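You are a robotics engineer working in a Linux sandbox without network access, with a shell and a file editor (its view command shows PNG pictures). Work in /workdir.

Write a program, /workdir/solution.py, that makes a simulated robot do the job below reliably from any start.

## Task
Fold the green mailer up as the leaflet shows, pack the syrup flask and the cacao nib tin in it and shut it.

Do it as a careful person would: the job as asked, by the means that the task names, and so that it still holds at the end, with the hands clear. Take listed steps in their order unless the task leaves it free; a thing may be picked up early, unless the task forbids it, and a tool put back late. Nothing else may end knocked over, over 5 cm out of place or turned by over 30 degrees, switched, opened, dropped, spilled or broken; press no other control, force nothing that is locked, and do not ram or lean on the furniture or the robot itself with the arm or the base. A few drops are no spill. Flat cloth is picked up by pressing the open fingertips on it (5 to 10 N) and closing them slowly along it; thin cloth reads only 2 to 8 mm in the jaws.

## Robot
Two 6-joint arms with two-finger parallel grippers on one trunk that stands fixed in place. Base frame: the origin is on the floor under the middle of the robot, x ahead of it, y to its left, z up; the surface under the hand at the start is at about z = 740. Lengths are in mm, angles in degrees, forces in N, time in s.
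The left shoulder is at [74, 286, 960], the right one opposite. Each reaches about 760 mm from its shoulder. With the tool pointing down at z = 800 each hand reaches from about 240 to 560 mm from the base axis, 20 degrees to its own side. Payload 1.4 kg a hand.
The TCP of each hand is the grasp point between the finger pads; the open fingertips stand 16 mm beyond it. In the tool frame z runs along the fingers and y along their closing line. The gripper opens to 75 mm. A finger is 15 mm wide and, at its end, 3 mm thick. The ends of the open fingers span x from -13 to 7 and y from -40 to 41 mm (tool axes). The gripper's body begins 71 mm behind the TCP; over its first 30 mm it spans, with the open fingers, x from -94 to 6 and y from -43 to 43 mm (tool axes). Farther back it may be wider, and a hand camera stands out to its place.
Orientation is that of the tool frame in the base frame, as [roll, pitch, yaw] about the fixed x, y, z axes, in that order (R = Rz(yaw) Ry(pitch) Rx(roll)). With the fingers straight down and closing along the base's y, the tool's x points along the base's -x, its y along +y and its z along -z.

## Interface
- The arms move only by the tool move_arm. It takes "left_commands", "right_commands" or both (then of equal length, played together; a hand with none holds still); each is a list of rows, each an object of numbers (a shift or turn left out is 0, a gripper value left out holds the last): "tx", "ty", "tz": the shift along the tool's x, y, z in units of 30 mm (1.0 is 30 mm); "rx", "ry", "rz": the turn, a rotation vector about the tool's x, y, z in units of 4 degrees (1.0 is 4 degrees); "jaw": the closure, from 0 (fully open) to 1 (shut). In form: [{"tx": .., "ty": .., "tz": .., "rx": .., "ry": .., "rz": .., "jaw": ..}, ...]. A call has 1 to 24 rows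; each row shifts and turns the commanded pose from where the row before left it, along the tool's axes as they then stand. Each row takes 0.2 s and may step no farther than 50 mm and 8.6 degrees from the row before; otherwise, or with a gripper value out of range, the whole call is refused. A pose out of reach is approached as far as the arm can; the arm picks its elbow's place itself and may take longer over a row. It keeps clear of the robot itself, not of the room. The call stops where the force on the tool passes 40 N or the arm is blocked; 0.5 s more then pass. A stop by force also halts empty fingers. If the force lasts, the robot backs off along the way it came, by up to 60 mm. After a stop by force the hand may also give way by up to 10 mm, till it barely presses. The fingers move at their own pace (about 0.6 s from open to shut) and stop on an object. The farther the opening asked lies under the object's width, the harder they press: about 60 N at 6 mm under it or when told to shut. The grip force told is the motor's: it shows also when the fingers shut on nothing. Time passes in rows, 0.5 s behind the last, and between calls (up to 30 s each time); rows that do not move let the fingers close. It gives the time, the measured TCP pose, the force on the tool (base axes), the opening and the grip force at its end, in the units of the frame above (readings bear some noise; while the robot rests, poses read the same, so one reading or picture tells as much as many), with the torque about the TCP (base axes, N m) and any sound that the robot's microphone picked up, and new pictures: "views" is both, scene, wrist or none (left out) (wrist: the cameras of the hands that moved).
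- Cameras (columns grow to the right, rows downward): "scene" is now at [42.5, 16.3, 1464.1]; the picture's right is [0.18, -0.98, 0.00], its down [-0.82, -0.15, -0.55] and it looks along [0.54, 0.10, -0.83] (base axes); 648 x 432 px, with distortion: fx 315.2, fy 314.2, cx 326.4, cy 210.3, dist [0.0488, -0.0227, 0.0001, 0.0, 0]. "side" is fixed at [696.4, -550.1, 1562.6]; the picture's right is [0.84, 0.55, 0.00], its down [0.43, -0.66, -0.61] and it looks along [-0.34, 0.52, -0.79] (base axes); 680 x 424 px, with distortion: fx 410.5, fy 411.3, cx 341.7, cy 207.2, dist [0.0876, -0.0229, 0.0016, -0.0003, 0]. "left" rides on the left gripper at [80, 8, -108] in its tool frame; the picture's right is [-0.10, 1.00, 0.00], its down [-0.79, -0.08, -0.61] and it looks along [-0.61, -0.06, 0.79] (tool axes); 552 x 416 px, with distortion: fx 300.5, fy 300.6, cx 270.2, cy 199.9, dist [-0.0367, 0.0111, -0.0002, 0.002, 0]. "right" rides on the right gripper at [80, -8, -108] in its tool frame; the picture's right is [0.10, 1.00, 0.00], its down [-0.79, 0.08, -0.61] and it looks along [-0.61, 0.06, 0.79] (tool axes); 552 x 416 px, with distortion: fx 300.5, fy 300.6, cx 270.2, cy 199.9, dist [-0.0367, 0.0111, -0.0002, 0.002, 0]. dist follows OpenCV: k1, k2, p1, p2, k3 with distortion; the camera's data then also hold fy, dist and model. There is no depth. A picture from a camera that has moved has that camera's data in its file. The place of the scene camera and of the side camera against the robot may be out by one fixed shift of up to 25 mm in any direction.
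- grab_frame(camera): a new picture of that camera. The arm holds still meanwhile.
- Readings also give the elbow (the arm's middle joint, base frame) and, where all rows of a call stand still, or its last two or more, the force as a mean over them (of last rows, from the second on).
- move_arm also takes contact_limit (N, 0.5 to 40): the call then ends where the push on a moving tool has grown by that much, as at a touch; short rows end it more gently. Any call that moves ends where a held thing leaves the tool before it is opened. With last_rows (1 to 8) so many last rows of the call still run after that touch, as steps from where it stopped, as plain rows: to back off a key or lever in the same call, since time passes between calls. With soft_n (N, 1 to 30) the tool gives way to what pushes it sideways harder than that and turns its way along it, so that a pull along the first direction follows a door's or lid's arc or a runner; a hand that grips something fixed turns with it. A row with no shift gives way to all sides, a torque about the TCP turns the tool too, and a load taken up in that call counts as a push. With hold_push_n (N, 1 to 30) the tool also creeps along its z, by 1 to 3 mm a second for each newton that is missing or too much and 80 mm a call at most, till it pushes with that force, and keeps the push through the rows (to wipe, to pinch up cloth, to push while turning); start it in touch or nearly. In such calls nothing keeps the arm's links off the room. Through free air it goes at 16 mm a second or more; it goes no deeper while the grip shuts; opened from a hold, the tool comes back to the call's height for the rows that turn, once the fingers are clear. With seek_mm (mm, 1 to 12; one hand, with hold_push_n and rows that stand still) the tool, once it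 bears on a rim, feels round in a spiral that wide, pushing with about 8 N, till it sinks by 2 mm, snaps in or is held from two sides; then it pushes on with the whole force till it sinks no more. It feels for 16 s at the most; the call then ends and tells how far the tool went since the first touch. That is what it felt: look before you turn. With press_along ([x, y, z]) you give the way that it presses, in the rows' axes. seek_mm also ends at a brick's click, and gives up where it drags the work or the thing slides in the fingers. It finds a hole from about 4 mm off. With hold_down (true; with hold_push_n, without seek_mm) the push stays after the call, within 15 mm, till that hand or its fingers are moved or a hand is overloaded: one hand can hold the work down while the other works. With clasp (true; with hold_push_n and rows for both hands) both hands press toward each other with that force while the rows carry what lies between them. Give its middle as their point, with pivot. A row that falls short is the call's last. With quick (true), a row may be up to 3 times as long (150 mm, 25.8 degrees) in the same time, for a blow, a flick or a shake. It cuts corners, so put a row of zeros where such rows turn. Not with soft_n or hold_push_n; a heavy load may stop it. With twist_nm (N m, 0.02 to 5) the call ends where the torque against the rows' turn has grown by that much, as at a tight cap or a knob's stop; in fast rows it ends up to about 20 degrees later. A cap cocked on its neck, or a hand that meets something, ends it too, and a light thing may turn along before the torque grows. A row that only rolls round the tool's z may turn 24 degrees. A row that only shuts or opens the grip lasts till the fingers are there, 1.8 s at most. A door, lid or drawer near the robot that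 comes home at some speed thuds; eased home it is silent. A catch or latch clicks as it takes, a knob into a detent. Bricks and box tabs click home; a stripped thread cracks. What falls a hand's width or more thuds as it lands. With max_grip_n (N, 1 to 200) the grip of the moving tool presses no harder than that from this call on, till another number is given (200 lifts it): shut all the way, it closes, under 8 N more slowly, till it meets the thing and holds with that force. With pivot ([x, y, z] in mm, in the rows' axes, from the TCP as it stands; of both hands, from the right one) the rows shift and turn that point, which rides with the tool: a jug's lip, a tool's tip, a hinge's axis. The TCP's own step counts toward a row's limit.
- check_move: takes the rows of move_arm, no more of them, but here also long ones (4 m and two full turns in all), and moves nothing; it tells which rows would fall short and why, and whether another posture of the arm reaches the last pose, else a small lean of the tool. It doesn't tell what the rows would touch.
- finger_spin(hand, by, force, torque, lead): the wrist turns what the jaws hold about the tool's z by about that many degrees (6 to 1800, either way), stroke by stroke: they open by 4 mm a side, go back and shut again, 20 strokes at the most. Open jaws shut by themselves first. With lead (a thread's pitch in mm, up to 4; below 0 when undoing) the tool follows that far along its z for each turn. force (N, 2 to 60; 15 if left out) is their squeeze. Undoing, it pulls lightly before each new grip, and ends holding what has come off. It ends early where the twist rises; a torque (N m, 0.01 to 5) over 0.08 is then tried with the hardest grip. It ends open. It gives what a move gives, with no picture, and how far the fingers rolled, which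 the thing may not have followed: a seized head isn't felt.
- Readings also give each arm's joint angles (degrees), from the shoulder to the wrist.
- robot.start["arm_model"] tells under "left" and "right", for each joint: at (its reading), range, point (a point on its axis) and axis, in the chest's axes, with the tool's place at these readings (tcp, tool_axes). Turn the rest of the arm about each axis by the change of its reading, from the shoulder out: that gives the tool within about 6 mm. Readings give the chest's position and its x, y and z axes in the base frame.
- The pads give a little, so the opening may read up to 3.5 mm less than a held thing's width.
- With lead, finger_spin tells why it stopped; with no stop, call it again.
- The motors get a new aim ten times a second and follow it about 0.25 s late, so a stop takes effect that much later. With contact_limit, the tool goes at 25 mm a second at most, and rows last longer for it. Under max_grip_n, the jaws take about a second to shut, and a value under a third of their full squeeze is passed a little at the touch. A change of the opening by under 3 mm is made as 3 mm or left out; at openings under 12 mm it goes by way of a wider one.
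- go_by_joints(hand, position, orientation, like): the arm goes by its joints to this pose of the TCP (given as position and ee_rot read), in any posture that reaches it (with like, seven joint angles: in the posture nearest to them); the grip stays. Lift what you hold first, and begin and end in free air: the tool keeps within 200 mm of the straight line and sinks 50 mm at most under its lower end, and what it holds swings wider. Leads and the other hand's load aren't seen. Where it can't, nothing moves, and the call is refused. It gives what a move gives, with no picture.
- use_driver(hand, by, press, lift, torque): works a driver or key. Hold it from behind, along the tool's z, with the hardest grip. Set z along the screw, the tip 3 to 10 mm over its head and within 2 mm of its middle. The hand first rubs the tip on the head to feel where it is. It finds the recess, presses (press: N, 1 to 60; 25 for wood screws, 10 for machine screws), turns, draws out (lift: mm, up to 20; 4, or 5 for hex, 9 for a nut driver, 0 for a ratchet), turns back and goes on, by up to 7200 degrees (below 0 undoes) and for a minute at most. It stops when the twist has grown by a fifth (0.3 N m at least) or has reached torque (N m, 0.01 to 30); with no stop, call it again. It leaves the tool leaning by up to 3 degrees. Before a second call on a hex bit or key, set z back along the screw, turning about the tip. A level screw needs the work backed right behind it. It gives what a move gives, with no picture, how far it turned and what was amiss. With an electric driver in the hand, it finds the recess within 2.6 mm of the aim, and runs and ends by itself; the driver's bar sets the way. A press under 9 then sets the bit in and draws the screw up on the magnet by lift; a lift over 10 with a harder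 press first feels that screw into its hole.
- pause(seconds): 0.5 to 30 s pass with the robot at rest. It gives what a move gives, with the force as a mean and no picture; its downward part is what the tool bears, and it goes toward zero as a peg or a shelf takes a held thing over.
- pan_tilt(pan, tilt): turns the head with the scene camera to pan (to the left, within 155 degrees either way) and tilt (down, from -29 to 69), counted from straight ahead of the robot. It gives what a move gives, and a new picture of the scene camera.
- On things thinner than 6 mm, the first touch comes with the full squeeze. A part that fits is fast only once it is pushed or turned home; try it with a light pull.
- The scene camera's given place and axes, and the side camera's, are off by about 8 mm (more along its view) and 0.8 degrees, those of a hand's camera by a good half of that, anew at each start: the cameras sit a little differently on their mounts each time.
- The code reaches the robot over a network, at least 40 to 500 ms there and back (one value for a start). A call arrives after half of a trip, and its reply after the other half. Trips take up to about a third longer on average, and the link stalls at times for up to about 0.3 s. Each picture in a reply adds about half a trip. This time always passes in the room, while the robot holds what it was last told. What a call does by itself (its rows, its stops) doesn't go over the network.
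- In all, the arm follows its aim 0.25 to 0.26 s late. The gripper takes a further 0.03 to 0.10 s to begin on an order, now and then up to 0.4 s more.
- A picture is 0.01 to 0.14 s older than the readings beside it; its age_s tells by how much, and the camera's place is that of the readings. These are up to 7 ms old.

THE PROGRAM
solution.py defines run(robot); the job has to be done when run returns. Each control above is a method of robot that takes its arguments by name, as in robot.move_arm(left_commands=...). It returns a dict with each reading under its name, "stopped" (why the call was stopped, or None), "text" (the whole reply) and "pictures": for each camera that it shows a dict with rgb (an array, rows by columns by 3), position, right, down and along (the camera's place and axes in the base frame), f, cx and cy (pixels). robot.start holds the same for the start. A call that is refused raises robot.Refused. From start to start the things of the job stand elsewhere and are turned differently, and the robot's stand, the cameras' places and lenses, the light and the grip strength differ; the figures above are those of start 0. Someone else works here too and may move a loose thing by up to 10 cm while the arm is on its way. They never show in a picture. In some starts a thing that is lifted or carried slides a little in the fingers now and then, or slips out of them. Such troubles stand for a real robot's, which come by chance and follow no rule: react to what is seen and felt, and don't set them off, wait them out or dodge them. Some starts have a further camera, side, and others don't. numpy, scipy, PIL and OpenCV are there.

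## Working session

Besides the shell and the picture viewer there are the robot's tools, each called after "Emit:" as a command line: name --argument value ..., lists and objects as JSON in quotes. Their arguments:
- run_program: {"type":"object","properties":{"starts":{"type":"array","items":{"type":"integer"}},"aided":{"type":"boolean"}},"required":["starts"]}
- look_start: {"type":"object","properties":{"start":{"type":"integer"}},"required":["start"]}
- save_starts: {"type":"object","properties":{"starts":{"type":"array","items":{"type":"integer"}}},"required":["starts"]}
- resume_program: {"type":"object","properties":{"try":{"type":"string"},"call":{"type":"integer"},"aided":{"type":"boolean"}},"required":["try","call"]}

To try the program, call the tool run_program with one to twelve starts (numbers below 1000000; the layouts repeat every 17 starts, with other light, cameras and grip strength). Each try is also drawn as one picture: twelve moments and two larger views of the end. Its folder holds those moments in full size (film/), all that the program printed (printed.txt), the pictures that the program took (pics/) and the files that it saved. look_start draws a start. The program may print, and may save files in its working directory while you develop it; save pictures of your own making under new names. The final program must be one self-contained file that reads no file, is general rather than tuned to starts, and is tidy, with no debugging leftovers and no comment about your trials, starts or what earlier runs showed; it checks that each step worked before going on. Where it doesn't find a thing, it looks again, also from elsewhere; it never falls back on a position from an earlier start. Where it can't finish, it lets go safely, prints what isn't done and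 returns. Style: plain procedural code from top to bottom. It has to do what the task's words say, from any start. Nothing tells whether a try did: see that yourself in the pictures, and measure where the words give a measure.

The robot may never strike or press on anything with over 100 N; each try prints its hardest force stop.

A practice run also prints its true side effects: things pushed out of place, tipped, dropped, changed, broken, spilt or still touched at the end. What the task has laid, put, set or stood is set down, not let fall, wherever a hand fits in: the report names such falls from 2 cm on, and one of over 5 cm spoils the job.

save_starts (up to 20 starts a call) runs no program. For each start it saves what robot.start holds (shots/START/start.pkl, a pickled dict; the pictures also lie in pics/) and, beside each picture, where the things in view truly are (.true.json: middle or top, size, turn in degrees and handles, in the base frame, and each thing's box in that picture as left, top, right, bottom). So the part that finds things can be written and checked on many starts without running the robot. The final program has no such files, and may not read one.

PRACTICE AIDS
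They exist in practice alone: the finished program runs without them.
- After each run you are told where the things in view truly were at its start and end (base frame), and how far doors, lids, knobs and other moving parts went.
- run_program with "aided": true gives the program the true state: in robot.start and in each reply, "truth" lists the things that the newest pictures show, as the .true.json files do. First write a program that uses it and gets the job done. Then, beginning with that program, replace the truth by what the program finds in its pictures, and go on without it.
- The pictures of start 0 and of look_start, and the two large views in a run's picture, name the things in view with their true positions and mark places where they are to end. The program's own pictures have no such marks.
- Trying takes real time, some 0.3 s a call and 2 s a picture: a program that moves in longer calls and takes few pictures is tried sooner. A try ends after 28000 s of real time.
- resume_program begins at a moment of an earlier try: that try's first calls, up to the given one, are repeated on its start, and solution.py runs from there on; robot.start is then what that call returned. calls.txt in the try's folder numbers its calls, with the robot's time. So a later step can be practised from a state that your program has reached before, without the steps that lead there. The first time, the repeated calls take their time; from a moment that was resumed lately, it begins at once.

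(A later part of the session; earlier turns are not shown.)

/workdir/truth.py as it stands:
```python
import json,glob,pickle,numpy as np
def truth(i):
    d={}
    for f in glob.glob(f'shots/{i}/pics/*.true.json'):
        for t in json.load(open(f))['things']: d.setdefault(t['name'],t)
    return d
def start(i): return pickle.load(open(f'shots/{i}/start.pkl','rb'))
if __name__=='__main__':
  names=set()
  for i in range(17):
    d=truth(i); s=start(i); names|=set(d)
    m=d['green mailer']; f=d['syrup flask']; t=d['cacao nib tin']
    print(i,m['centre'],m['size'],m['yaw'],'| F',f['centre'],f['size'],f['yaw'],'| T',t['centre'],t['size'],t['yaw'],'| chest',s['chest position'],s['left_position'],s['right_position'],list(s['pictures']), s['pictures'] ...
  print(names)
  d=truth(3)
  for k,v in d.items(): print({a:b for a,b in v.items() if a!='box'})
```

View /workdir/v/a.png

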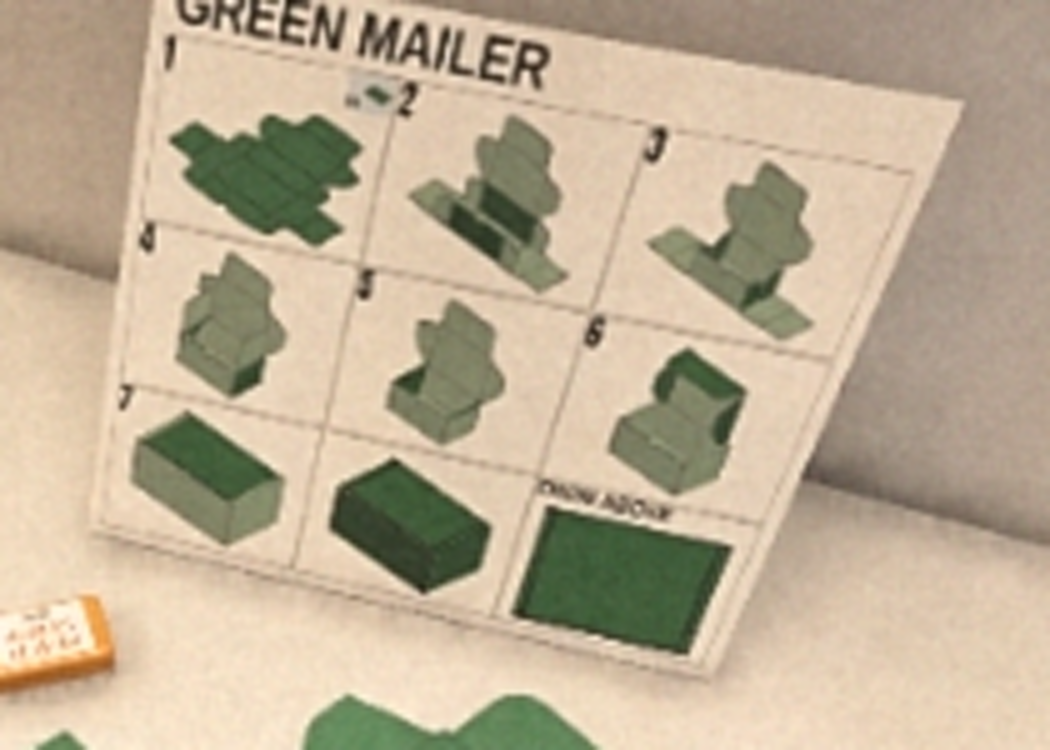

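View /workdir/v/m0.png

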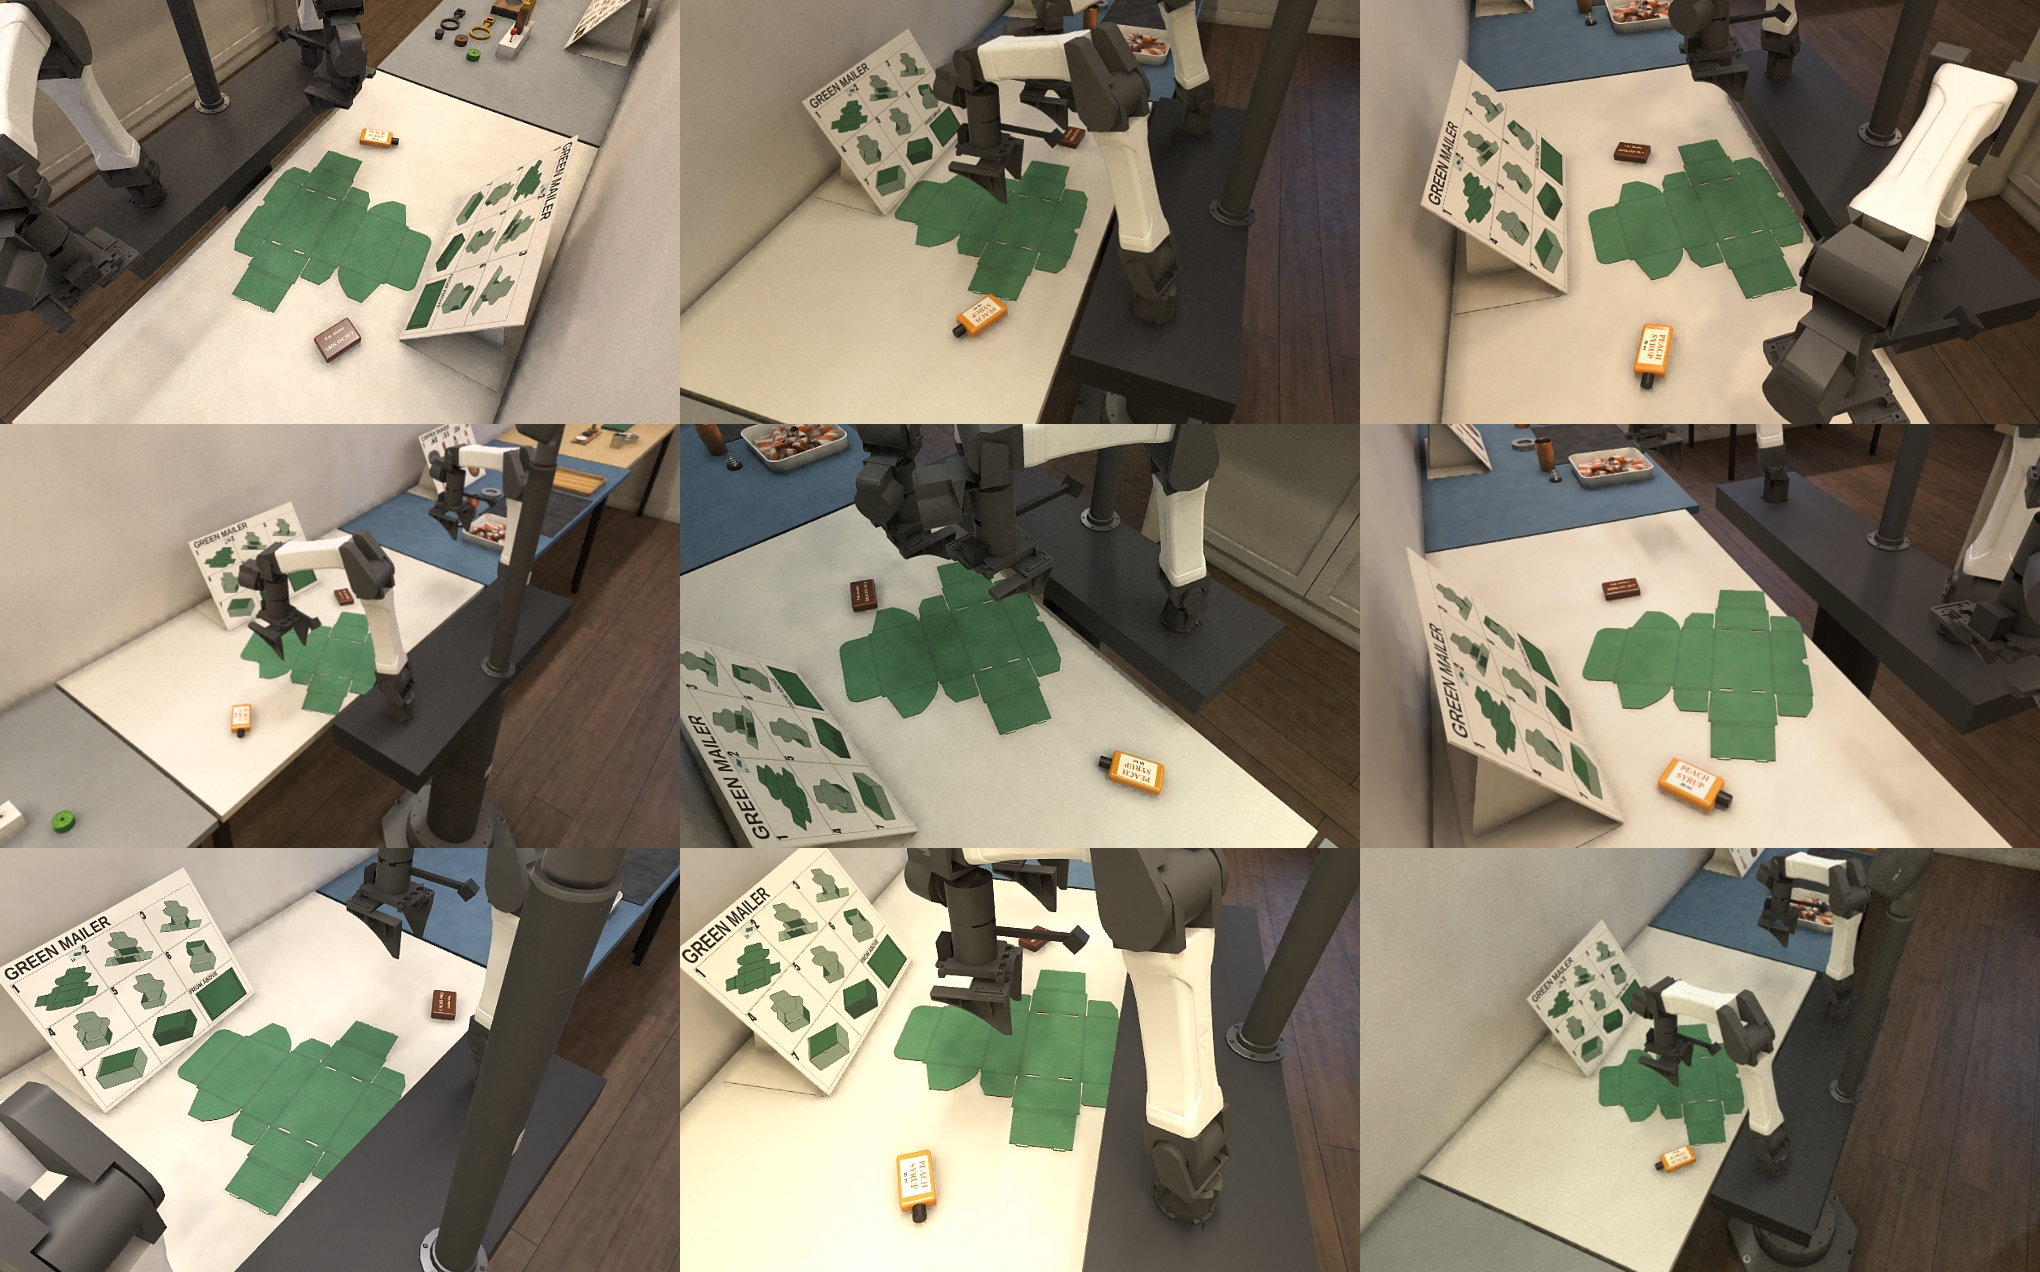

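```bash
cd /workdir
cat > lib0.py <<'E'
import numpy as np, cv2, pickle, time
from scipy.spatial.transform import Rotation as Rot
np.set_printoptions(precision=1, suppress=True, linewidth=200)
HANDS=('left','right')
S={}
def rpy(r): return Rot.from_euler('xyz',r,degrees=True).as_matrix()
def rv(v): return Rot.from_rotvec(np.asarray(v,float),degrees=True).as_matrix()
def rlog(R): return Rot.from_matrix(R).as_rotvec(degrees=True)
def unit(v): v=np.asarray(v,float); return v/np.linalg.norm(v)
def frame(z,x):
    z=unit(z); x=np.asarray(x,float); x=unit(x-z*(x@z)); return np.column_stack([x,np.cross(z,x),z])
DOWN=frame([0,0,-1],[-1,0,0])
def meas(h,r=None):
    r=r or S['r']; return np.array(r[h+'_position'],float), rpy(r[h+'_ee_rot'])
def init(robot):
    S['robot']=robot; S['r']=robot.start; S['log']=[]
    S['cmd']={h:meas(h) for h in HANDS}
def rows_for(cur,poses):
    p,R=cur; out=[]
    for q,Q,j in poses:
        t=R.T@(q-p)/30; w=rlog(R.T@Q)/4
        row=dict(tx=t[0],ty=t[1],tz=t[2],rx=w[0],ry=w[1],rz=w[2])
        row={k:float(v) for k,v in row.items()}
        if j is not None: row['jaw']=float(j)
        out.append(row); p,R=q,Q
    return out
def line(a,b,n,j=None):
    w=rlog(a[1].T@b[1])
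    return [(a[0]+(b[0]-a[0])*k/n, a[1]@rv(w*k/n), j) for k in range(1,n+1)]
def play(paths,**kw):
    n=max(len(p) for p in paths.values())
    paths={h:p+[p[-1]]*(n-len(p)) for h,p in paths.items()}
    for i in range(0,n,24):
        a={h+'_commands':rows_for(S['cmd'][h],p[i:i+24]) for h,p in paths.items()}
        k=dict(kw)
        if i+24<n: k.pop('views',None)
        r=S['robot'].move_arm(**a,**k); S['r']=r; S['log'].append(r)
        for h,p in paths.items(): S['cmd'][h]=p[i:i+24][-1][:2]
        if r['stopped']: print('STOPPED',r['stopped']); break
    return r
def go(step=35,turn=7.5,jaw=None,**kw):
    t={h:kw.pop(h) for h in HANDS if h in kw}
    t={h:(np.asarray(v[0],float),v[1]) for h,v in t.items()}
    n=max(1,*[int(np.ceil(max(np.linalg.norm(v[0]-S['cmd'][h][0])/step,np.linalg.norm(rlog(S['cmd'][h][1].T@v[1]))/turn))) for h,v in t.items()])
    return play({h:line(S['cmd'][h],v,n,jaw) for h,v in t.items()},**kw)
def show(tag=''):
    r=S['r']
    for h in HANDS:
        p,R=meas(h); c,C=S['cmd'][h]
        print(tag,h,'t',r['t'],'p',p,'err',p-c,'rerr',rlog(R@C.T),'F',r[h+'_ft_force'],'q',r[h+'_joint angles'],'o',r[h+'_opening'])
def save():
    pickle.dump([S['robot'].start]+S['log'],open('log.pkl','wb'))
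E
cat > e1.py <<'E'
def run(robot):
    init(robot)
    show('start')
    r=go(left=([300,200,980],DOWN),right=([300,-200,980],DOWN),views='both'); show('a'); print(r['text']); print(r.keys())
    r=go(left=([300,200,980],DOWN)); show('a2')
    r=go(left=([300,200,980],DOWN)); show('a3')
    print(len(r.get('truth',[])))
    # camera straight down over the blank
    Rc=rv([0,37.6,0])@DOWN
    r=go(left=([300,30,900],Rc),right=([300,-350,980],DOWN),views='wrist'); show('b')
    r=go(left=([420,30,900],Rc),views='wrist'); show('c')
    r=go(left=([330,180,850],Rc),views='wrist'); show('d')
    r=go(left=([330,30,850],Rc),views='wrist'); show('e')
    r=go(left=([300,130,850],Rc),views='wrist'); show('e')
    Rl=rv([0,-25,0])@DOWN
    r=go(left=([540,30,930],Rl),views='wrist'); show('f')
    r=go(left=([300,350,950],DOWN),views='both'); show('g')
    print(r['truth'])
    save()
E
cat lib0.py e1.py > solution.py
```

```text
(no output)
```

Emit:
run_program --starts '[1]' --aided true

```text
start 1: the program ran to its end; ended at 19 s after 10 calls; force stops 0; side effects: none; picture: runs/002_start1/film.png
truly, at the start (base frame, mm): green mailer middle [377.0, 31.0, 741.0], turned -87.0 degrees; syrup flask middle [363.0, 335.0, 751.0], turned 62.0 degrees; green mailer inside top [381.0, 31.0, 743.0], turned -87.0 degrees; cacao nib tin middle [369.0, -333.0, 750.0], turned 85.0 degrees; green mailer left outer wall middle [370.0, 159.0, 741.0], turned to -0.0 degrees (shut 90.0, open 0.0); green mailer left wall top middle [368.0, 197.0, 741.0], turned to 0.0 degrees (shut 90.0, open 0.0); green mailer right front ear middle [294.0, -89.0, 741.0], turned to -0.0 degrees (shut 90.0, open 0.0); green mailer left inner wall middle [366.0, 234.0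, 741.0], turned to 0.0 degrees (shut 90.0, open 0.0); green mailer right outer wall middle [384.0, -97.0, 741.0], turned to -0.0 degrees (shut 90.0, open 0.0); green mailer right wall top middle [386.0, -134.0, 741.0], turned to 0.0 degrees (shut 90.0, open 0.0); green mailer left front ear middle [281.0, 141.0, 741.0], turned to -0.0 degrees (shut 90.0, open 0.0); green mailer right inner wall middle [388.0, -172.0, 741.0], turned to 0.0 degrees (shut 90.0, open 0.0); green mailer left back ear middle [460.0, 151.0, 741.0], turned to 0.0 degrees (shut 90.0, open 0.0); green mailer front wall middle [287.0, 26.0, 741.0], turned to 0.0 degrees (shut 90.0, open 0.0); green mailer right back ear middle [473.0, -79.0, 741.0], turned to 0.0 degrees (shut 90.0, open 0.0); green mailer back wall middle [468.0, 36.0, 741.0], turned to -0.0 degrees (shut 90.0, open 0.0)
truly, at the end (base frame, mm): green mailer middle [377.0, 31.0, 741.0], turned -87.0 degrees; syrup flask middle [363.0, 335.0, 751.0], turned 62.0 degrees; green mailer inside top [381.0, 31.0, 743.0], turned -87.0 degrees; cacao nib tin middle [369.0, -333.0, 750.0], turned 85.0 degrees; green mailer right inner wall middle [388.0, -172.0, 741.0], turned to 0.0 degrees (shut 90.0, open 0.0); green mailer right wall top middle [386.0, -134.0, 741.0], turned to 0.0 degrees (shut 90.0, open 0.0); green mailer right front ear middle [294.0, -89.0, 741.0], turned to -0.0 degrees (shut 90.0, open 0.0); green mailer right outer wall middle [384.0, -97.0, 741.0], turned to -0.0 degrees (shut 90.0, open 0.0); green mailer left inner wall middle [366.0, 234.0, 741.0], turned to 0.0 degrees (shut 90.0, open 0.0); green mailer left wall top middle [368.0, 197.0, 741.0], turned to 0.0 degrees (shut 90.0, open 0.0); green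 mailer left front ear middle [281.0, 141.0, 741.0], turned to -0.0 degrees (shut 90.0, open 0.0); green mailer right back ear middle [473.0, -79.0, 741.0], turned to 0.0 degrees (shut 90.0, open 0.0); green mailer left outer wall middle [370.0, 159.0, 741.0], turned to -0.0 degrees (shut 90.0, open 0.0); green mailer front wall middle [287.0, 26.0, 741.0], turned to 0.0 degrees (shut 90.0, open 0.0); green mailer right lid wing middle [563.0, -66.0, 741.0], turned to 0.0 degrees (shut 90.0, open 0.0); green mailer left back ear middle [460.0, 151.0, 741.0], turned to 0.0 degrees (shut 90.0, open 0.0)
truly, parts that move: green mailer left outer wall turns from 90 (shut) to 0 (open) degrees: -0 at the start, -0 to -0 on the way, -0 at the end; green mailer left wall top turns from 90 (shut) to 0 (open) degrees: 0 at the start, 0 to 0 on the way, 0 at the end; green mailer right front ear turns from 90 (shut) to 0 (open) degrees: -0 at the start, -0 to -0 on the way, -0 at the end; green mailer left inner wall turns from 90 (shut) to 0 (open) degrees: 0 at the start, 0 to 0 on the way, 0 at the end; green mailer right outer wall turns from 90 (shut) to 0 (open) degrees: -0 at the start, -0 to -0 on the way, -0 at the end; green mailer right wall top turns from 90 (shut) to 0 (open) degrees: 0 at the start, 0 to 0 on the way, 0 at the end; green mailer left front ear turns from 90 (shut) to 0 (open) degrees: -0 at the start, -0 to -0 on the way, -0 at the end; green mailer right inner wall turns from 90 (shut) to 0 (open) degrees: 0 at the start, 0 to 0 on the way, 0 at the end
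nner wall', 'centre': [388.0, -172.0, 741.0], 'handles': [[390.0, -198.0, 741.0]], 'moves': 'turns', 'axis': [-1.0, -0.06, 0.0], 'pivot': [386.0, -138.0, 741.0], 'now': 0.0, 'shut_open': [90.0, 0.0]}, {'name': 'green mailer right wall top', 'centre': [386.0, -134.0, 741.0], 'moves': 'turns', 'axis': [-1.0, -0.06, 0.0], 'pivot': [386.0, -131.0, 741.0], 'now': 0.0, 'shut_open': [90.0, 0.0]}, {'name': 'green mailer right front ear', 'centre': [294.0, -89.0, 741.0], 'handles': [[299.0, -108.0, 741.0]], 'moves': 'turns', 'axis': [-1.0, -0.06, 0.0], 'pivot': [290.0, -64.0, 741.0], 'now': -0.0, 'shut_open': [90.0, 0.0]}, {'name': 'green mailer right outer wall', 'centre': [384.0, -97.0, 741.0], 'moves': 'turns', 'axis': [-1.0, -0.06, 0.0], 'pivot': [382.0, -62.0, 741.0], 'now': -0.0, 'shut_open': [90.0, 0.0]}, {'name': 'green mailer left inner wall', 'centre': [366.0, 234.0, 741.0], 'handles': [[364.0, 260.0, 741.0]], 'moves': 'turns', 'axis': [1.0, 0.06, 0.0], 'pivot': [368.0, 200.0, 741.0], 'now': 0.0, 'shut_open': [90.0, 0.0]}, {'name': 'green mailer left wall top', 'centre': [368.0, 197.0, 741.0], 'moves': 'turns', 'axis': [1.0, 0.06, 0.0], 'pivot': [368.0, 193.0, 741.0], 'now': 0.0, 'shut_open': [90.0, 0.0]}, {'name': 'green mailer left front ear', 'centre': [281.0, 141.0, 741.0], 'handles': [[284.0, 161.0, 741.0]], 'moves': 'turns', 'axis': [1.0, 0.06, 0.0], 'pivot': [281.0, 116.0, 741.0], 'now': -0.0, 'shut_open': [90.0, 0.0]}, {'name': 'green mailer right back ear', 'centre': [473.0, -79.0, 741.0], 'handles': [[470.0, -98.0, 741.0]], 'moves': 'turns', 'axis': [-1.0, -0.06, 0.0], 'pivot': [474.0, -53.0, 741.0], 'now': 0.0, 'shut_open': [90.0, 0.0]}, {'name': 'green mailer left outer wall', 'centre': [370.0, 159.0, 741.0], 'moves': 'turns', 'axis': [1.0, 0.06, 0.0], 'pivot':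 [372.0, 124.0, 741.0], 'now': -0.0, 'shut_open': [90.0, 0.0]}, {'name': 'green mailer front wall', 'centre': [287.0, 26.0, 741.0], 'moves': 'turns', 'axis': [-0.06, 1.0, 0.0], 'pivot': [321.0, 28.0, 741.0], 'now': 0.0, 'shut_open': [90.0, 0.0]}, {'name': 'green mailer right lid wing', 'centre': [563.0, -66.0, 741.0], 'handles': [[575.0, -92.0, 741.0]], 'moves': 'turns', 'axis': [-1.0, -0.06, 0.0], 'pivot': [560.0, -41.0, 741.0], 'now': 0.0, 'shut_open': [90.0, 0.0]}, {'name': 'green mailer left back ear', 'centre': [460.0, 151.0, 741.0], 'handles': [[455.0, 170.0, 741.0]], 'moves': 'turns', 'axis': [1.0, 0.06, 0.0], 'pivot': [464.0, 126.0, 741.0], 'now': 0.0, 'shut_open': [90.0, 0.0]}]
```

```bash
cd /workdir && ls runs/002_start1 runs/002_start1/*/ && cat runs/002_start1/calls.txt && cut -c1-260 runs/002_start1/printed.txt | head -60; cat > mont.py <<'E'
import sys,cv2,numpy as np,glob
def mont(files,out,cols=3,scale=1.0,label=True):
    ims=[]
    for f in files:
        im=cv2.imread(f) if isinstance(f,str) else f
        if scale!=1: im=cv2.resize(im,None,fx=scale,fy=scale,interpolation=cv2.INTER_AREA if scale<1 else cv2.INTER_CUBIC)
        if label and isinstance(f,str): cv2.putText(im,f.split('/')[-1][:-4],(4,14),0,0.5,(0,0,255),1,cv2.LINE_AA)
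        ims.append(im)
    h=max(i.shape[0] for i in ims); w=max(i.shape[1] for i in ims)
    cols=min(cols,len(ims)); rows=-(-len(ims)//cols)
    M=np.zeros((rows*h,cols*w,3),np.uint8)
    for k,i in enumerate(ims): M[k//cols*h:k//cols*h+i.shape[0],k%cols*w:k%cols*w+i.shape[1]]=i
    cv2.imwrite(out,M)
if __name__=='__main__':
    mont(sys.argv[3:],'v/a.png',int(sys.argv[1]),float(sys.argv[2]))
E
```

```text
runs/002_start1:
calls.txt
film
film.png
log.pkl
pics
printed.txt
solution.py

runs/002_start1/film/:
00_0s.png
01_0s.png
02_1s.png
03_1s.png
04_7s.png
05_7s.png
06_12s.png
07_12s.png
08_19s.png
09_19s.png
10_19s.png
11_19s.png

runs/002_start1/pics/:
000_left.json
000_left.png
000_right.json
000_right.png
000_scene.json
000_scene.png
000_side.json
000_side.png
001_left.json
001_left.png
001_right.json
001_right.png
001_scene.json
001_scene.png
004_left.json
004_left.png
004_right.json
004_right.png
005_left.json
005_left.png
007_left.json
007_left.png
008_left.json
008_left.png
009_left.json
009_left.png
011_left.json
011_left.png
012_left.json
012_left.png
012_scene.json
012_scene.png
1 1.3 s move_arm
2 2.7 s move_arm
3 3.7 s move_arm
4 5.3 s move_arm
5 6.6 s move_arm
6 8.7 s move_arm
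7 10.6 s move_arm
8 12.2 s move_arm
9 15.0 s move_arm
10 18.5 s move_arm
start left t 0.0 p [355.7 170.7 950.6] err [0. 0. 0.] rerr [0. 0. 0.] F [-0.3, 0.6, -0.7] q [20.7, 20.4, 0.0, 87.1, 72.5, 89.6, 20.7] o 74.9
start right t 0.0 p [ 319.4 -101.6  950.9] err [0. 0. 0.] rerr [0. 0. 0.] F [0.1, -0.2, -1.0] q [33.0, 19.4, 0.0, 88.4, 71.5, 89.7, 33.0] o 74.9
a left t 1.3 p [301.6 199.1 978.6] err [ 1.6 -0.9 -1.4] rerr [0. 0. 0.] F [2.0, -0.6, 0.3] q [19.4, 6.7, 0.0, 97.8, 75.5, 90.0, 19.5] o 74.9
a right t 1.3 p [ 300.4 -199.9  978.6] err [ 0.4  0.1 -1.4] rerr [ 0.1 -0.3  0. ] F [3.1, 1.6, 0.9] q [19.4, 6.1, 0.0, 98.4, 75.2, 90.0, 19.4] o 74.9
t: 1.3
left_position: [301.6, 199.1, 978.6]
left_ee_rot: [180.0, 0.0, -180.0]
left_ft_force: [2.0, -0.6, 0.3]
left_ft_torque: [-0.02, -0.03, -0.02]
left_opening: 74.9
left_grasp_force: 0.1
left_joint angles: [19.4, 6.7, 0.0, 97.8, 75.5, 90.0, 19.5]
left_elbow: [108.0, 283.1, 1222.0]
right_position: [300.4, -199.9, 978.6]
right_ee_rot: [179.9, 0.3, 180.0]
right_ft_force: [3.1, 1.6, 0.9]
right_ft_torque: [-0.01, -0.03, -0.05]
right_opening: 74.9
right_grasp_force: 0.0
right_joint angles: [19.4, 6.1, 0.0, 98.4, 75.2, 90.0, 19.4]
right_elbow: [104.9, -284.2, 1221.9]
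left joints allow a turn about the tool's z of: [140.0, -100.0]
right joints allow a turn about the tool's z of: [100.0, -140.0]
chest position: [-0.1, -0.1, 960.0]
chest axes: [[1.0, 0.0, 0.0], [0.0, 1.0, 0.0], [0.0, 0.0, 1.0]]
head pan, tilt: [-0.4, 63.8]
dict_keys(['stopped', 'text', 't', 'left_position', 'left_ee_rot', 'left_ft_force', 'left_ft_torque', 'left_opening', 'left_grasp_force', 'left_joint angles', 'left_elbow', 'right_position', 'right_ee_rot', 'right_ft_force', 'right_ft_torque', 'right_opening',
a2 left t 2.7 p [301.8 199.3 978.5] err [ 1.8 -0.7 -1.5] rerr [-0.1 -0.   0.1] F [0.3, 0.0, 0.7] q [19.4, 6.7, 0.0, 97.8, 75.5, 89.9, 19.4] o 74.9
a2 right t 2.7 p [ 300.4 -199.9  978.3] err [ 0.4  0.1 -1.7] rerr [-0.  -0.2 -0. ] F [1.0, 0.1, 0.0] q [19.4, 6.1, 0.0, 98.5, 75.2, 90.0, 19.5] o 74.9
a3 left t 3.7 p [301.8 199.3 978.5] err [ 1.8 -0.7 -1.5] rerr [-0.1 -0.   0.1] F [1.0, -0.6, -0.4] q [19.4, 6.7, 0.0, 97.8, 75.5, 89.9, 19.4] o 74.9
a3 right t 3.7 p [ 300.4 -199.9  978.3] err [ 0.4  0.1 -1.7] rerr [-0.  -0.2 -0. ] F [-0.1, 0.8, 0.9] q [19.4, 6.1, 0.0, 98.5, 75.2, 90.0, 19.5] o 74.9
16
b left t 5.3 p [299.2  95.5 927.9] err [-0.8 65.5 27.9] rerr [ -0.2 -14.4  -0.1] F [-3.0, 2.9, 0.0] q [30.6, 36.6, 0.0, 76.0, 87.5, 78.3, 28.3] o 74.9
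b right t 5.3 p [ 299.2 -300.9  979.1] err [-0.8 49.1 -0.9] rerr [-0.2  0.1  0.1] F [-0.7, -0.4, -0.2] q [0.0, 2.5, 0.0, 102.3, 75.3, 90.2, -0.1] o 74.9
c left t 6.6 p [301.1  95.4 927. ] err [-118.9   65.4   27. ] rerr [ -0.2 -14.3   0. ] F [-1.2, 0.4, -0.4] q [30.5, 37.1, 0.0, 75.5, 87.7, 78.3, 28.3] o 74.9
c right t 6.6 p [ 299.3 -301.2  979. ] err [-0.7 48.8 -1. ] rerr [-0.3  0.1  0. ] F [1.5, 0.0, 0.3] q [0.0, 2.5, 0.0, 102.3, 75.3, 90.3, -0.1] o 74.9
d left t 8.7 p [224.9 240.6 856.7] err [-105.1   60.6    6.7] rerr [ -0.2 -13.7   0.2] F [1.1, -0.6, -0.7] q [12.2, 19.0, 0.0, 121.5, 62.9, 84.9, 11.2] o 74.9
d right t 8.7 p [ 299.3 -301.2  979. ] err [-0.7 48.8 -1. ] rerr [-0.3  0.1  0. ] F [0.6, -0.1, 0.3] q [0.0, 2.5, 0.0, 102.3, 75.3, 90.3, -0.1] o 74.9
e left t 10.6 p [225.5  95.2 858.9] err [-104.5   65.2    8.9] rerr [ -0.1 -14.3  -0.1] F [-2.4, 1.0, -0.4] q [37.0, 28.7, 0.0, 105.4, 64.9, 76.2, 34.5] o 74.9
e right t 10.6 p [ 299.2 -301.3  979. ] err [-0.8 48.7 -1. ] rerr [-0.3  0.1  0. ] F [0.2, -0.3, 1.0] q [-0.1, 2.5, 0.0, 102.3, 75.3, 90.3, -0.1] o 74.9
e left t 12.2 p [196.7 190.6 849.3] err [-103.3   60.6   -0.7] rerr [ -0.1 -13.7   0.2] F [1.7, -0.8, -0.3] q [24.0, 17.6, 0.0, 125.4, 59.0, 80.4, 22.3] o 74.9
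e right t 12.2 p [ 299.2 -301.2  979. ] err [-0.8 48.8 -1. ] rerr [-0.3  0.1  0. ] F [1.0, 0.2, 0.4] q [-0.1, 2.5, 0.0, 102.4, 75.3, 90.3, -0.1] o 74.9
f left t 15.0 p [409.7  92.9 986.6] err [-130.3   62.9   56.6] rerr [ -0.4 -14.2   0.3] F [3.0, -1.5, 0.8] q [36.5, 7.6, 0.0, 100.0, 39.2, 112.0, 30.4] o 74.9
f right t 15.0 p [ 299.2 -301.3  979. ] err [-0.8 48.7 -1. ] rerr [-0.3  0.1  0. ] F [-0.1, 0.3, 0.0] q [-0.1, 2.5, 0.0, 102.4, 75.3, 90.3, -0.1] o 74.9
g left t 18.5 p [169.6 414.3 944.3] err [-130.4   64.3   -5.7] rerr [ -0.1 -14.3   0.2] F [0.1, -2.8, -1.7] q [-45.9, -28.4, 0.0, 132.8, 65.6, 79.7, -44.8] o 74.9
g right t 18.5 p [ 299.1 -301.3  979. ] err [-0.9 48.7 -1. ] rerr [-0.3  0.1  0. ] F [0.7, -0.1, 0.1] q [-0.1, 2.4, 0.0, 102.4, 75.3, 90.3, -0.1] o 74.9
[{'name': 'green mailer', 'centre': [377.0, 31.0, 741.0], 'size': [186.0, 113.0, 3.0], 'yaw': -87.0, 'tilt': 0, 'foot_top_z': [740.0, 743.0]}, {'name': 'syrup flask', 'centre': [363.0, 335.0, 751.0], 'size': [108.0, 52.0, 22.0], 'yaw': 62.0, 'tilt': 0, 'foot_t
```

```bash
cd /workdir && python3 -c "
import pickle
L=pickle.load(open('runs/002_start1/log.pkl','rb'))
for i in (4,5):
  print([l for l in L[i]['text'].split('\n') if not l.startswith(('left_','right_','chest'))], L[i]['stopped'], list(L[i]))
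print(len(L[2].get('truth',[])),len(L[3].get('truth',[])), L[2].get('pictures',{}).keys())
"; python3 mont.py 3 1 runs/002_start1/pics/00[45789]_left.png runs/002_start1/pics/011_left.png
```

```text
['t: 5.3', 'left hand out of reach, approached as far as the arm can: row 4 (row 4: joint 4 at its end (1 is at the shoulder); short by 7.0 mm and 2.0 degrees)', "left joints allow a turn about the tool's z of: [10.0, -90.0]", "right joints allow a turn about the tool's z of: [120.0, -120.0]", 'head pan, tilt: [-0.4, 63.8]'] None ['stopped', 'text', 't', 'left_position', 'left_ee_rot', 'left_ft_force', 'left_ft_torque', 'left_opening', 'left_grasp_force', 'left_joint angles', 'left_elbow', 'left hand out of reach, approached as far as the arm can', 'right_position', 'right_ee_rot', 'right_ft_force', 'right_ft_torque', 'right_opening', 'right_grasp_force', 'right_joint angles', 'right_elbow', "left joints allow a turn about the tool's z of", "right joints allow a turn about the tool's z of", 'chest position', 'chest axes', 'head pan, tilt', 'truth', 'pictures']
['t: 6.6', 'left hand out of reach, approached as far as the arm can: row 1 (row 1: joint 4 at its end (1 is at the shoulder); short by 29.0 mm and 0.0 degrees)', "left joints allow a turn about the tool's z of: [10.0, -90.0]", 'head pan, tilt: [-0.4, 63.8]'] None ['stopped', 'text', 't', 'left_position', 'left_ee_rot', 'left_ft_force', 'left_ft_torque', 'left_opening', 'left_grasp_force', 'left_joint angles', 'left_elbow', 'left hand out of reach, approached as far as the arm can', 'right_position', 'right_ee_rot', 'right_ft_force', 'right_ft_torque', 'right_opening', 'right_grasp_force', 'right_joint angles', 'right_elbow', "left joints allow a turn about the tool's z of", 'chest position', 'chest axes', 'head pan,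 tilt', 'truth', 'pictures']
16 16 dict_keys([])
```

View /workdir/v/a.png

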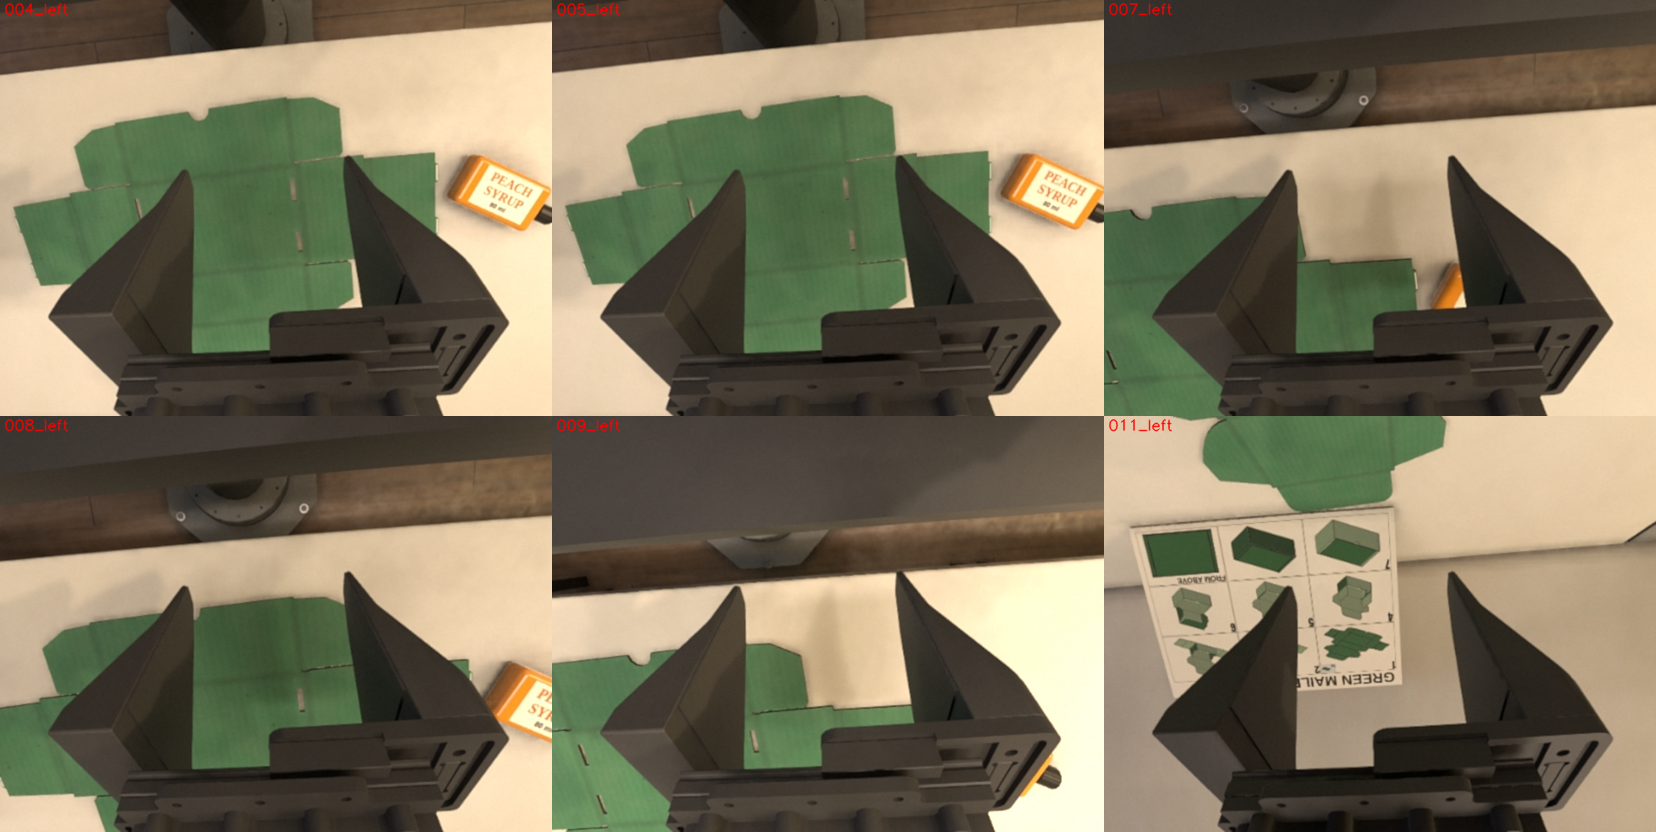

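```bash
cd /workdir && cat > fitk.py <<'E'
import pickle,numpy as np
from scipy.optimize import least_squares
exec(open('lib0.py').read())
np.set_printoptions(precision=2)
from truth import *
D=[start(i) for i in range(17)]+pickle.load(open('runs/002_start1/log.pkl','rb'))
def fk(h,q,P):
    s=1 if h=='left' else -1
    A=rv([0,0,-s*q[0]])
    th=q[1]+q[3]+q[4]
    R=A@rv([0,th-180,0])@rv([s*(q[5]-90),0,0])@rv([0,0,s*q[6]])@DOWN
    p=np.array([60,s*300,960])+A@(np.array([P[0],0,0])+rv([0,q[1],0])@[0,0,P[1]]+rv([0,q[1]+q[3],0])@[P[2],0,P[3]]+rv([0,th,0])@[P[4],0,P[5]])+R@[P[6],0,P[7]]
    return p,R
def res(P):
    o=[]
    for r in D:
        for h in HANDS:
            p,R=fk(h,r[h+'_joint angles'],P); m,M=meas(h,r); o+=list(p-m)+list(rlog(R.T@M))
    return np.array(o)
f=least_squares(res,[20,264,-60,245,0,74,44,166]); print(f.x,np.abs(f.fun).max(),f.fun.std())
for i in range(3):
  m=start(i)['arm_model']['left']; P=np.array(m['point']); A=np.array(m['axis'])
  d=P[5]-P[4]; print(np.linalg.norm(P[3]-P[2]),np.linalg.norm(P[4]-P[3]),np.linalg.norm(d-A[5]*(d@A[5])), np.array(m['tool_axes'])@(np.array(m['tcp'])-P[6]), np.array(m['tool_axes'])@(np.array(m['tcp'])-P[5]))
E
python3 fitk.py
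```

```text
[ 19.84 263.69 -59.94 244.66  -0.7   73.87  44.09 166.15] 0.5568664469594182 0.15504083819861383
264.0361149539964 252.2248401724144 73.990196054659 [ 43.98  -0.05 130.9 ] [ 71.85  27.95 166.22]
263.96253522043617 252.26775457834478 74.05658554124336 [ 43.97   0.02 131.05] [ 80.95  14.01 166.3 ]
264.0089771200972 252.2285075085685 73.96720759319913 [ 44.05  -0.04 130.97] [ 75.26 -24.25 166.31]
```

```bash
cd /workdir && cat >> lib0.py <<'E'
QLIM=np.array([[-148,173],[-88,118],[2,175],[-88,88],[2,178],[-118,118]],float)
TCP=np.array([44,0,166.3])
def side(h): return 1 if h=='left' else -1
def fk(h,q):
    s=side(h); A=rv([0,0,-s*q[0]]); th=q[1]+q[2]+q[3]
    R=A@rv([0,th-180,0])@rv([s*(q[4]-90),0,0])@rv([0,0,s*q[5]])@DOWN
    p=np.array([60,s*300,960])+A@(np.array([20,0,0])+rv([0,q[1],0])@[0,0,264]+rv([0,q[1]+q[2],0])@[-60,0,245]+rv([0,th,0])@[0,0,74])+R@TCP
    return p,R
def ik(h,p,R):
    s=side(h); W=np.asarray(p,float)-R@TCP-[60,s*300,960]
    psi=np.degrees(np.arctan2(W[1],W[0]))
    a,b,c=Rot.from_matrix(rv([0,0,-psi])@R@DOWN.T).as_euler('YXZ',degrees=True)
    th=a+180
    r=np.hypot(W[0],W[1])-20-74*np.sin(np.radians(th)); z=W[2]-74*np.cos(np.radians(th))
    L=np.hypot(60,245); d=np.hypot(r,z)
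    cs=(d*d-264**2-L*L)/(2*264*L)
    e=np.arccos(np.clip(cs,-1,1))
    q2=np.degrees(np.arctan2(r,z)-np.arctan2(L*np.sin(e),264+L*np.cos(e)))
    q3=np.degrees(e+np.arctan2(60,245))
    q=np.array([-s*psi,q2,q3,th-q2-q3,90+s*b,s*c])
    m=min((q-QLIM[:,0]).min(),(QLIM[:,1]-q).min(),(264+L-d)/2)
    return q,m
def joints(h,r=None):
    q=(r or S['r'])[h+'_joint angles']; return np.array([q[0],q[1],q[3],q[4],q[5],q[6]],float)
E
python3 - <<'E'
import re
s=open('/workdir/lib0.py').read()
s=s.replace("""    paths={h:p+[p[-1]]*(n-len(p)) for h,p in paths.items()}
""","""    paths={h:p+[p[-1]]*(n-len(p)) for h,p in paths.items()}
    for h,p in paths.items():
        m=[ik(h,x[0],x[1]) for x in p]; k=int(np.argmin([x[1] for x in m]))
        if m[k][1]<0: print('UNREACH',h,k,p[k][0],m[k])
""")
s=s.replace("""        if r['stopped']: print('STOPPED',r['stopped']); break
""","""        extra=[l for l in r['text'].split('\\n') if not l.startswith(('t:','left_','right_','chest','head','left joints','right joints'))]
        if extra: print('   >>',extra)
        if r['stopped'] or 'out of reach' in r['text']:
            for h in paths: S['cmd'][h]=meas(h)
            print('STOPPED',r['stopped']); break
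""")
open('/workdir/lib0.py','w').write(s)
E
python3 - <<'E'
exec(open('/workdir/lib0.py').read())
import os; os.chdir('/workdir')
from truth import *
s=start(0)
for h in HANDS: print(ik(h,*meas(h,s)),joints(h,s))
for p,R in [([300,30,850],rv([0,20,0])@DOWN),([400,30,830],rv([0,15,0])@DOWN),([480,30,830],rv([0,5,0])@DOWN),([560,30,830],rv([0,-20,0])@DOWN),([580,30,900],rv([0,-45,0])@DOWN)]:
    print(ik('left',p,R))
E
cat > e1.py <<'E'
def run(robot):
    init(robot)
    go(left=([300,300,950],DOWN),right=([300,-300,950],DOWN),jaw=1)
    robot.grab_frame(camera='scene'); robot.grab_frame(camera='side')
    for p,t in [([300,130,830],25),([300,30,830],25),([370,200,830],25),([370,120,830],25),([370,30,830],20),([450,130,830],10),([450,30,830],10),([530,130,830],0),([520,50,830],-5),([550,50,840],-20),([570,50,900],-35)]:
        go(left=(p,rv([0,t,0])@DOWN),views='wrist'); show()
    go(left=([300,300,950],DOWN))
    for p,t in [([300,-70,830],25),([370,-140,830],25),([450,-70,830],10),([530,-50,830],-5)]:
        go(right=(p,rv([0,t,0])@DOWN),views='wrist'); show()
    save()
E
cat lib0.py e1.py > solution.py
```

```text
(array([45.2, 19.2, 81.2, 79.2, 89.6, 45.1]), np.float64(8.817117239890493)) [45.2 19.2 81.2 79.2 89.6 45. ]
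(array([-44.5,   3.7, 100.5,  75.3,  90.7, -44.4]), np.float64(12.717212274367867)) [-44.5   3.6 100.5  75.3  90.7 -44.4]
(array([38.6, 47. , 74.7, 74.2, 77.7, 36.9]), np.float64(13.819946975901587))
(array([32.4, 70. , 33.5, 89.2, 82. , 31.5]), np.float64(-1.2339033888427338))
(array([29.4, 78.8, 13.8, 91.8, 87.5, 29.3]), np.float64(-14.489251160480933))
(array([29.1, 77.7, 13.8, 70.9, 99.6, 27.6]), np.float64(-4.016573990834729))
(array([ 31.9,  47. ,  64.7,  27.9, 112. ,  23.8]), np.float64(25.115138322232042))
```

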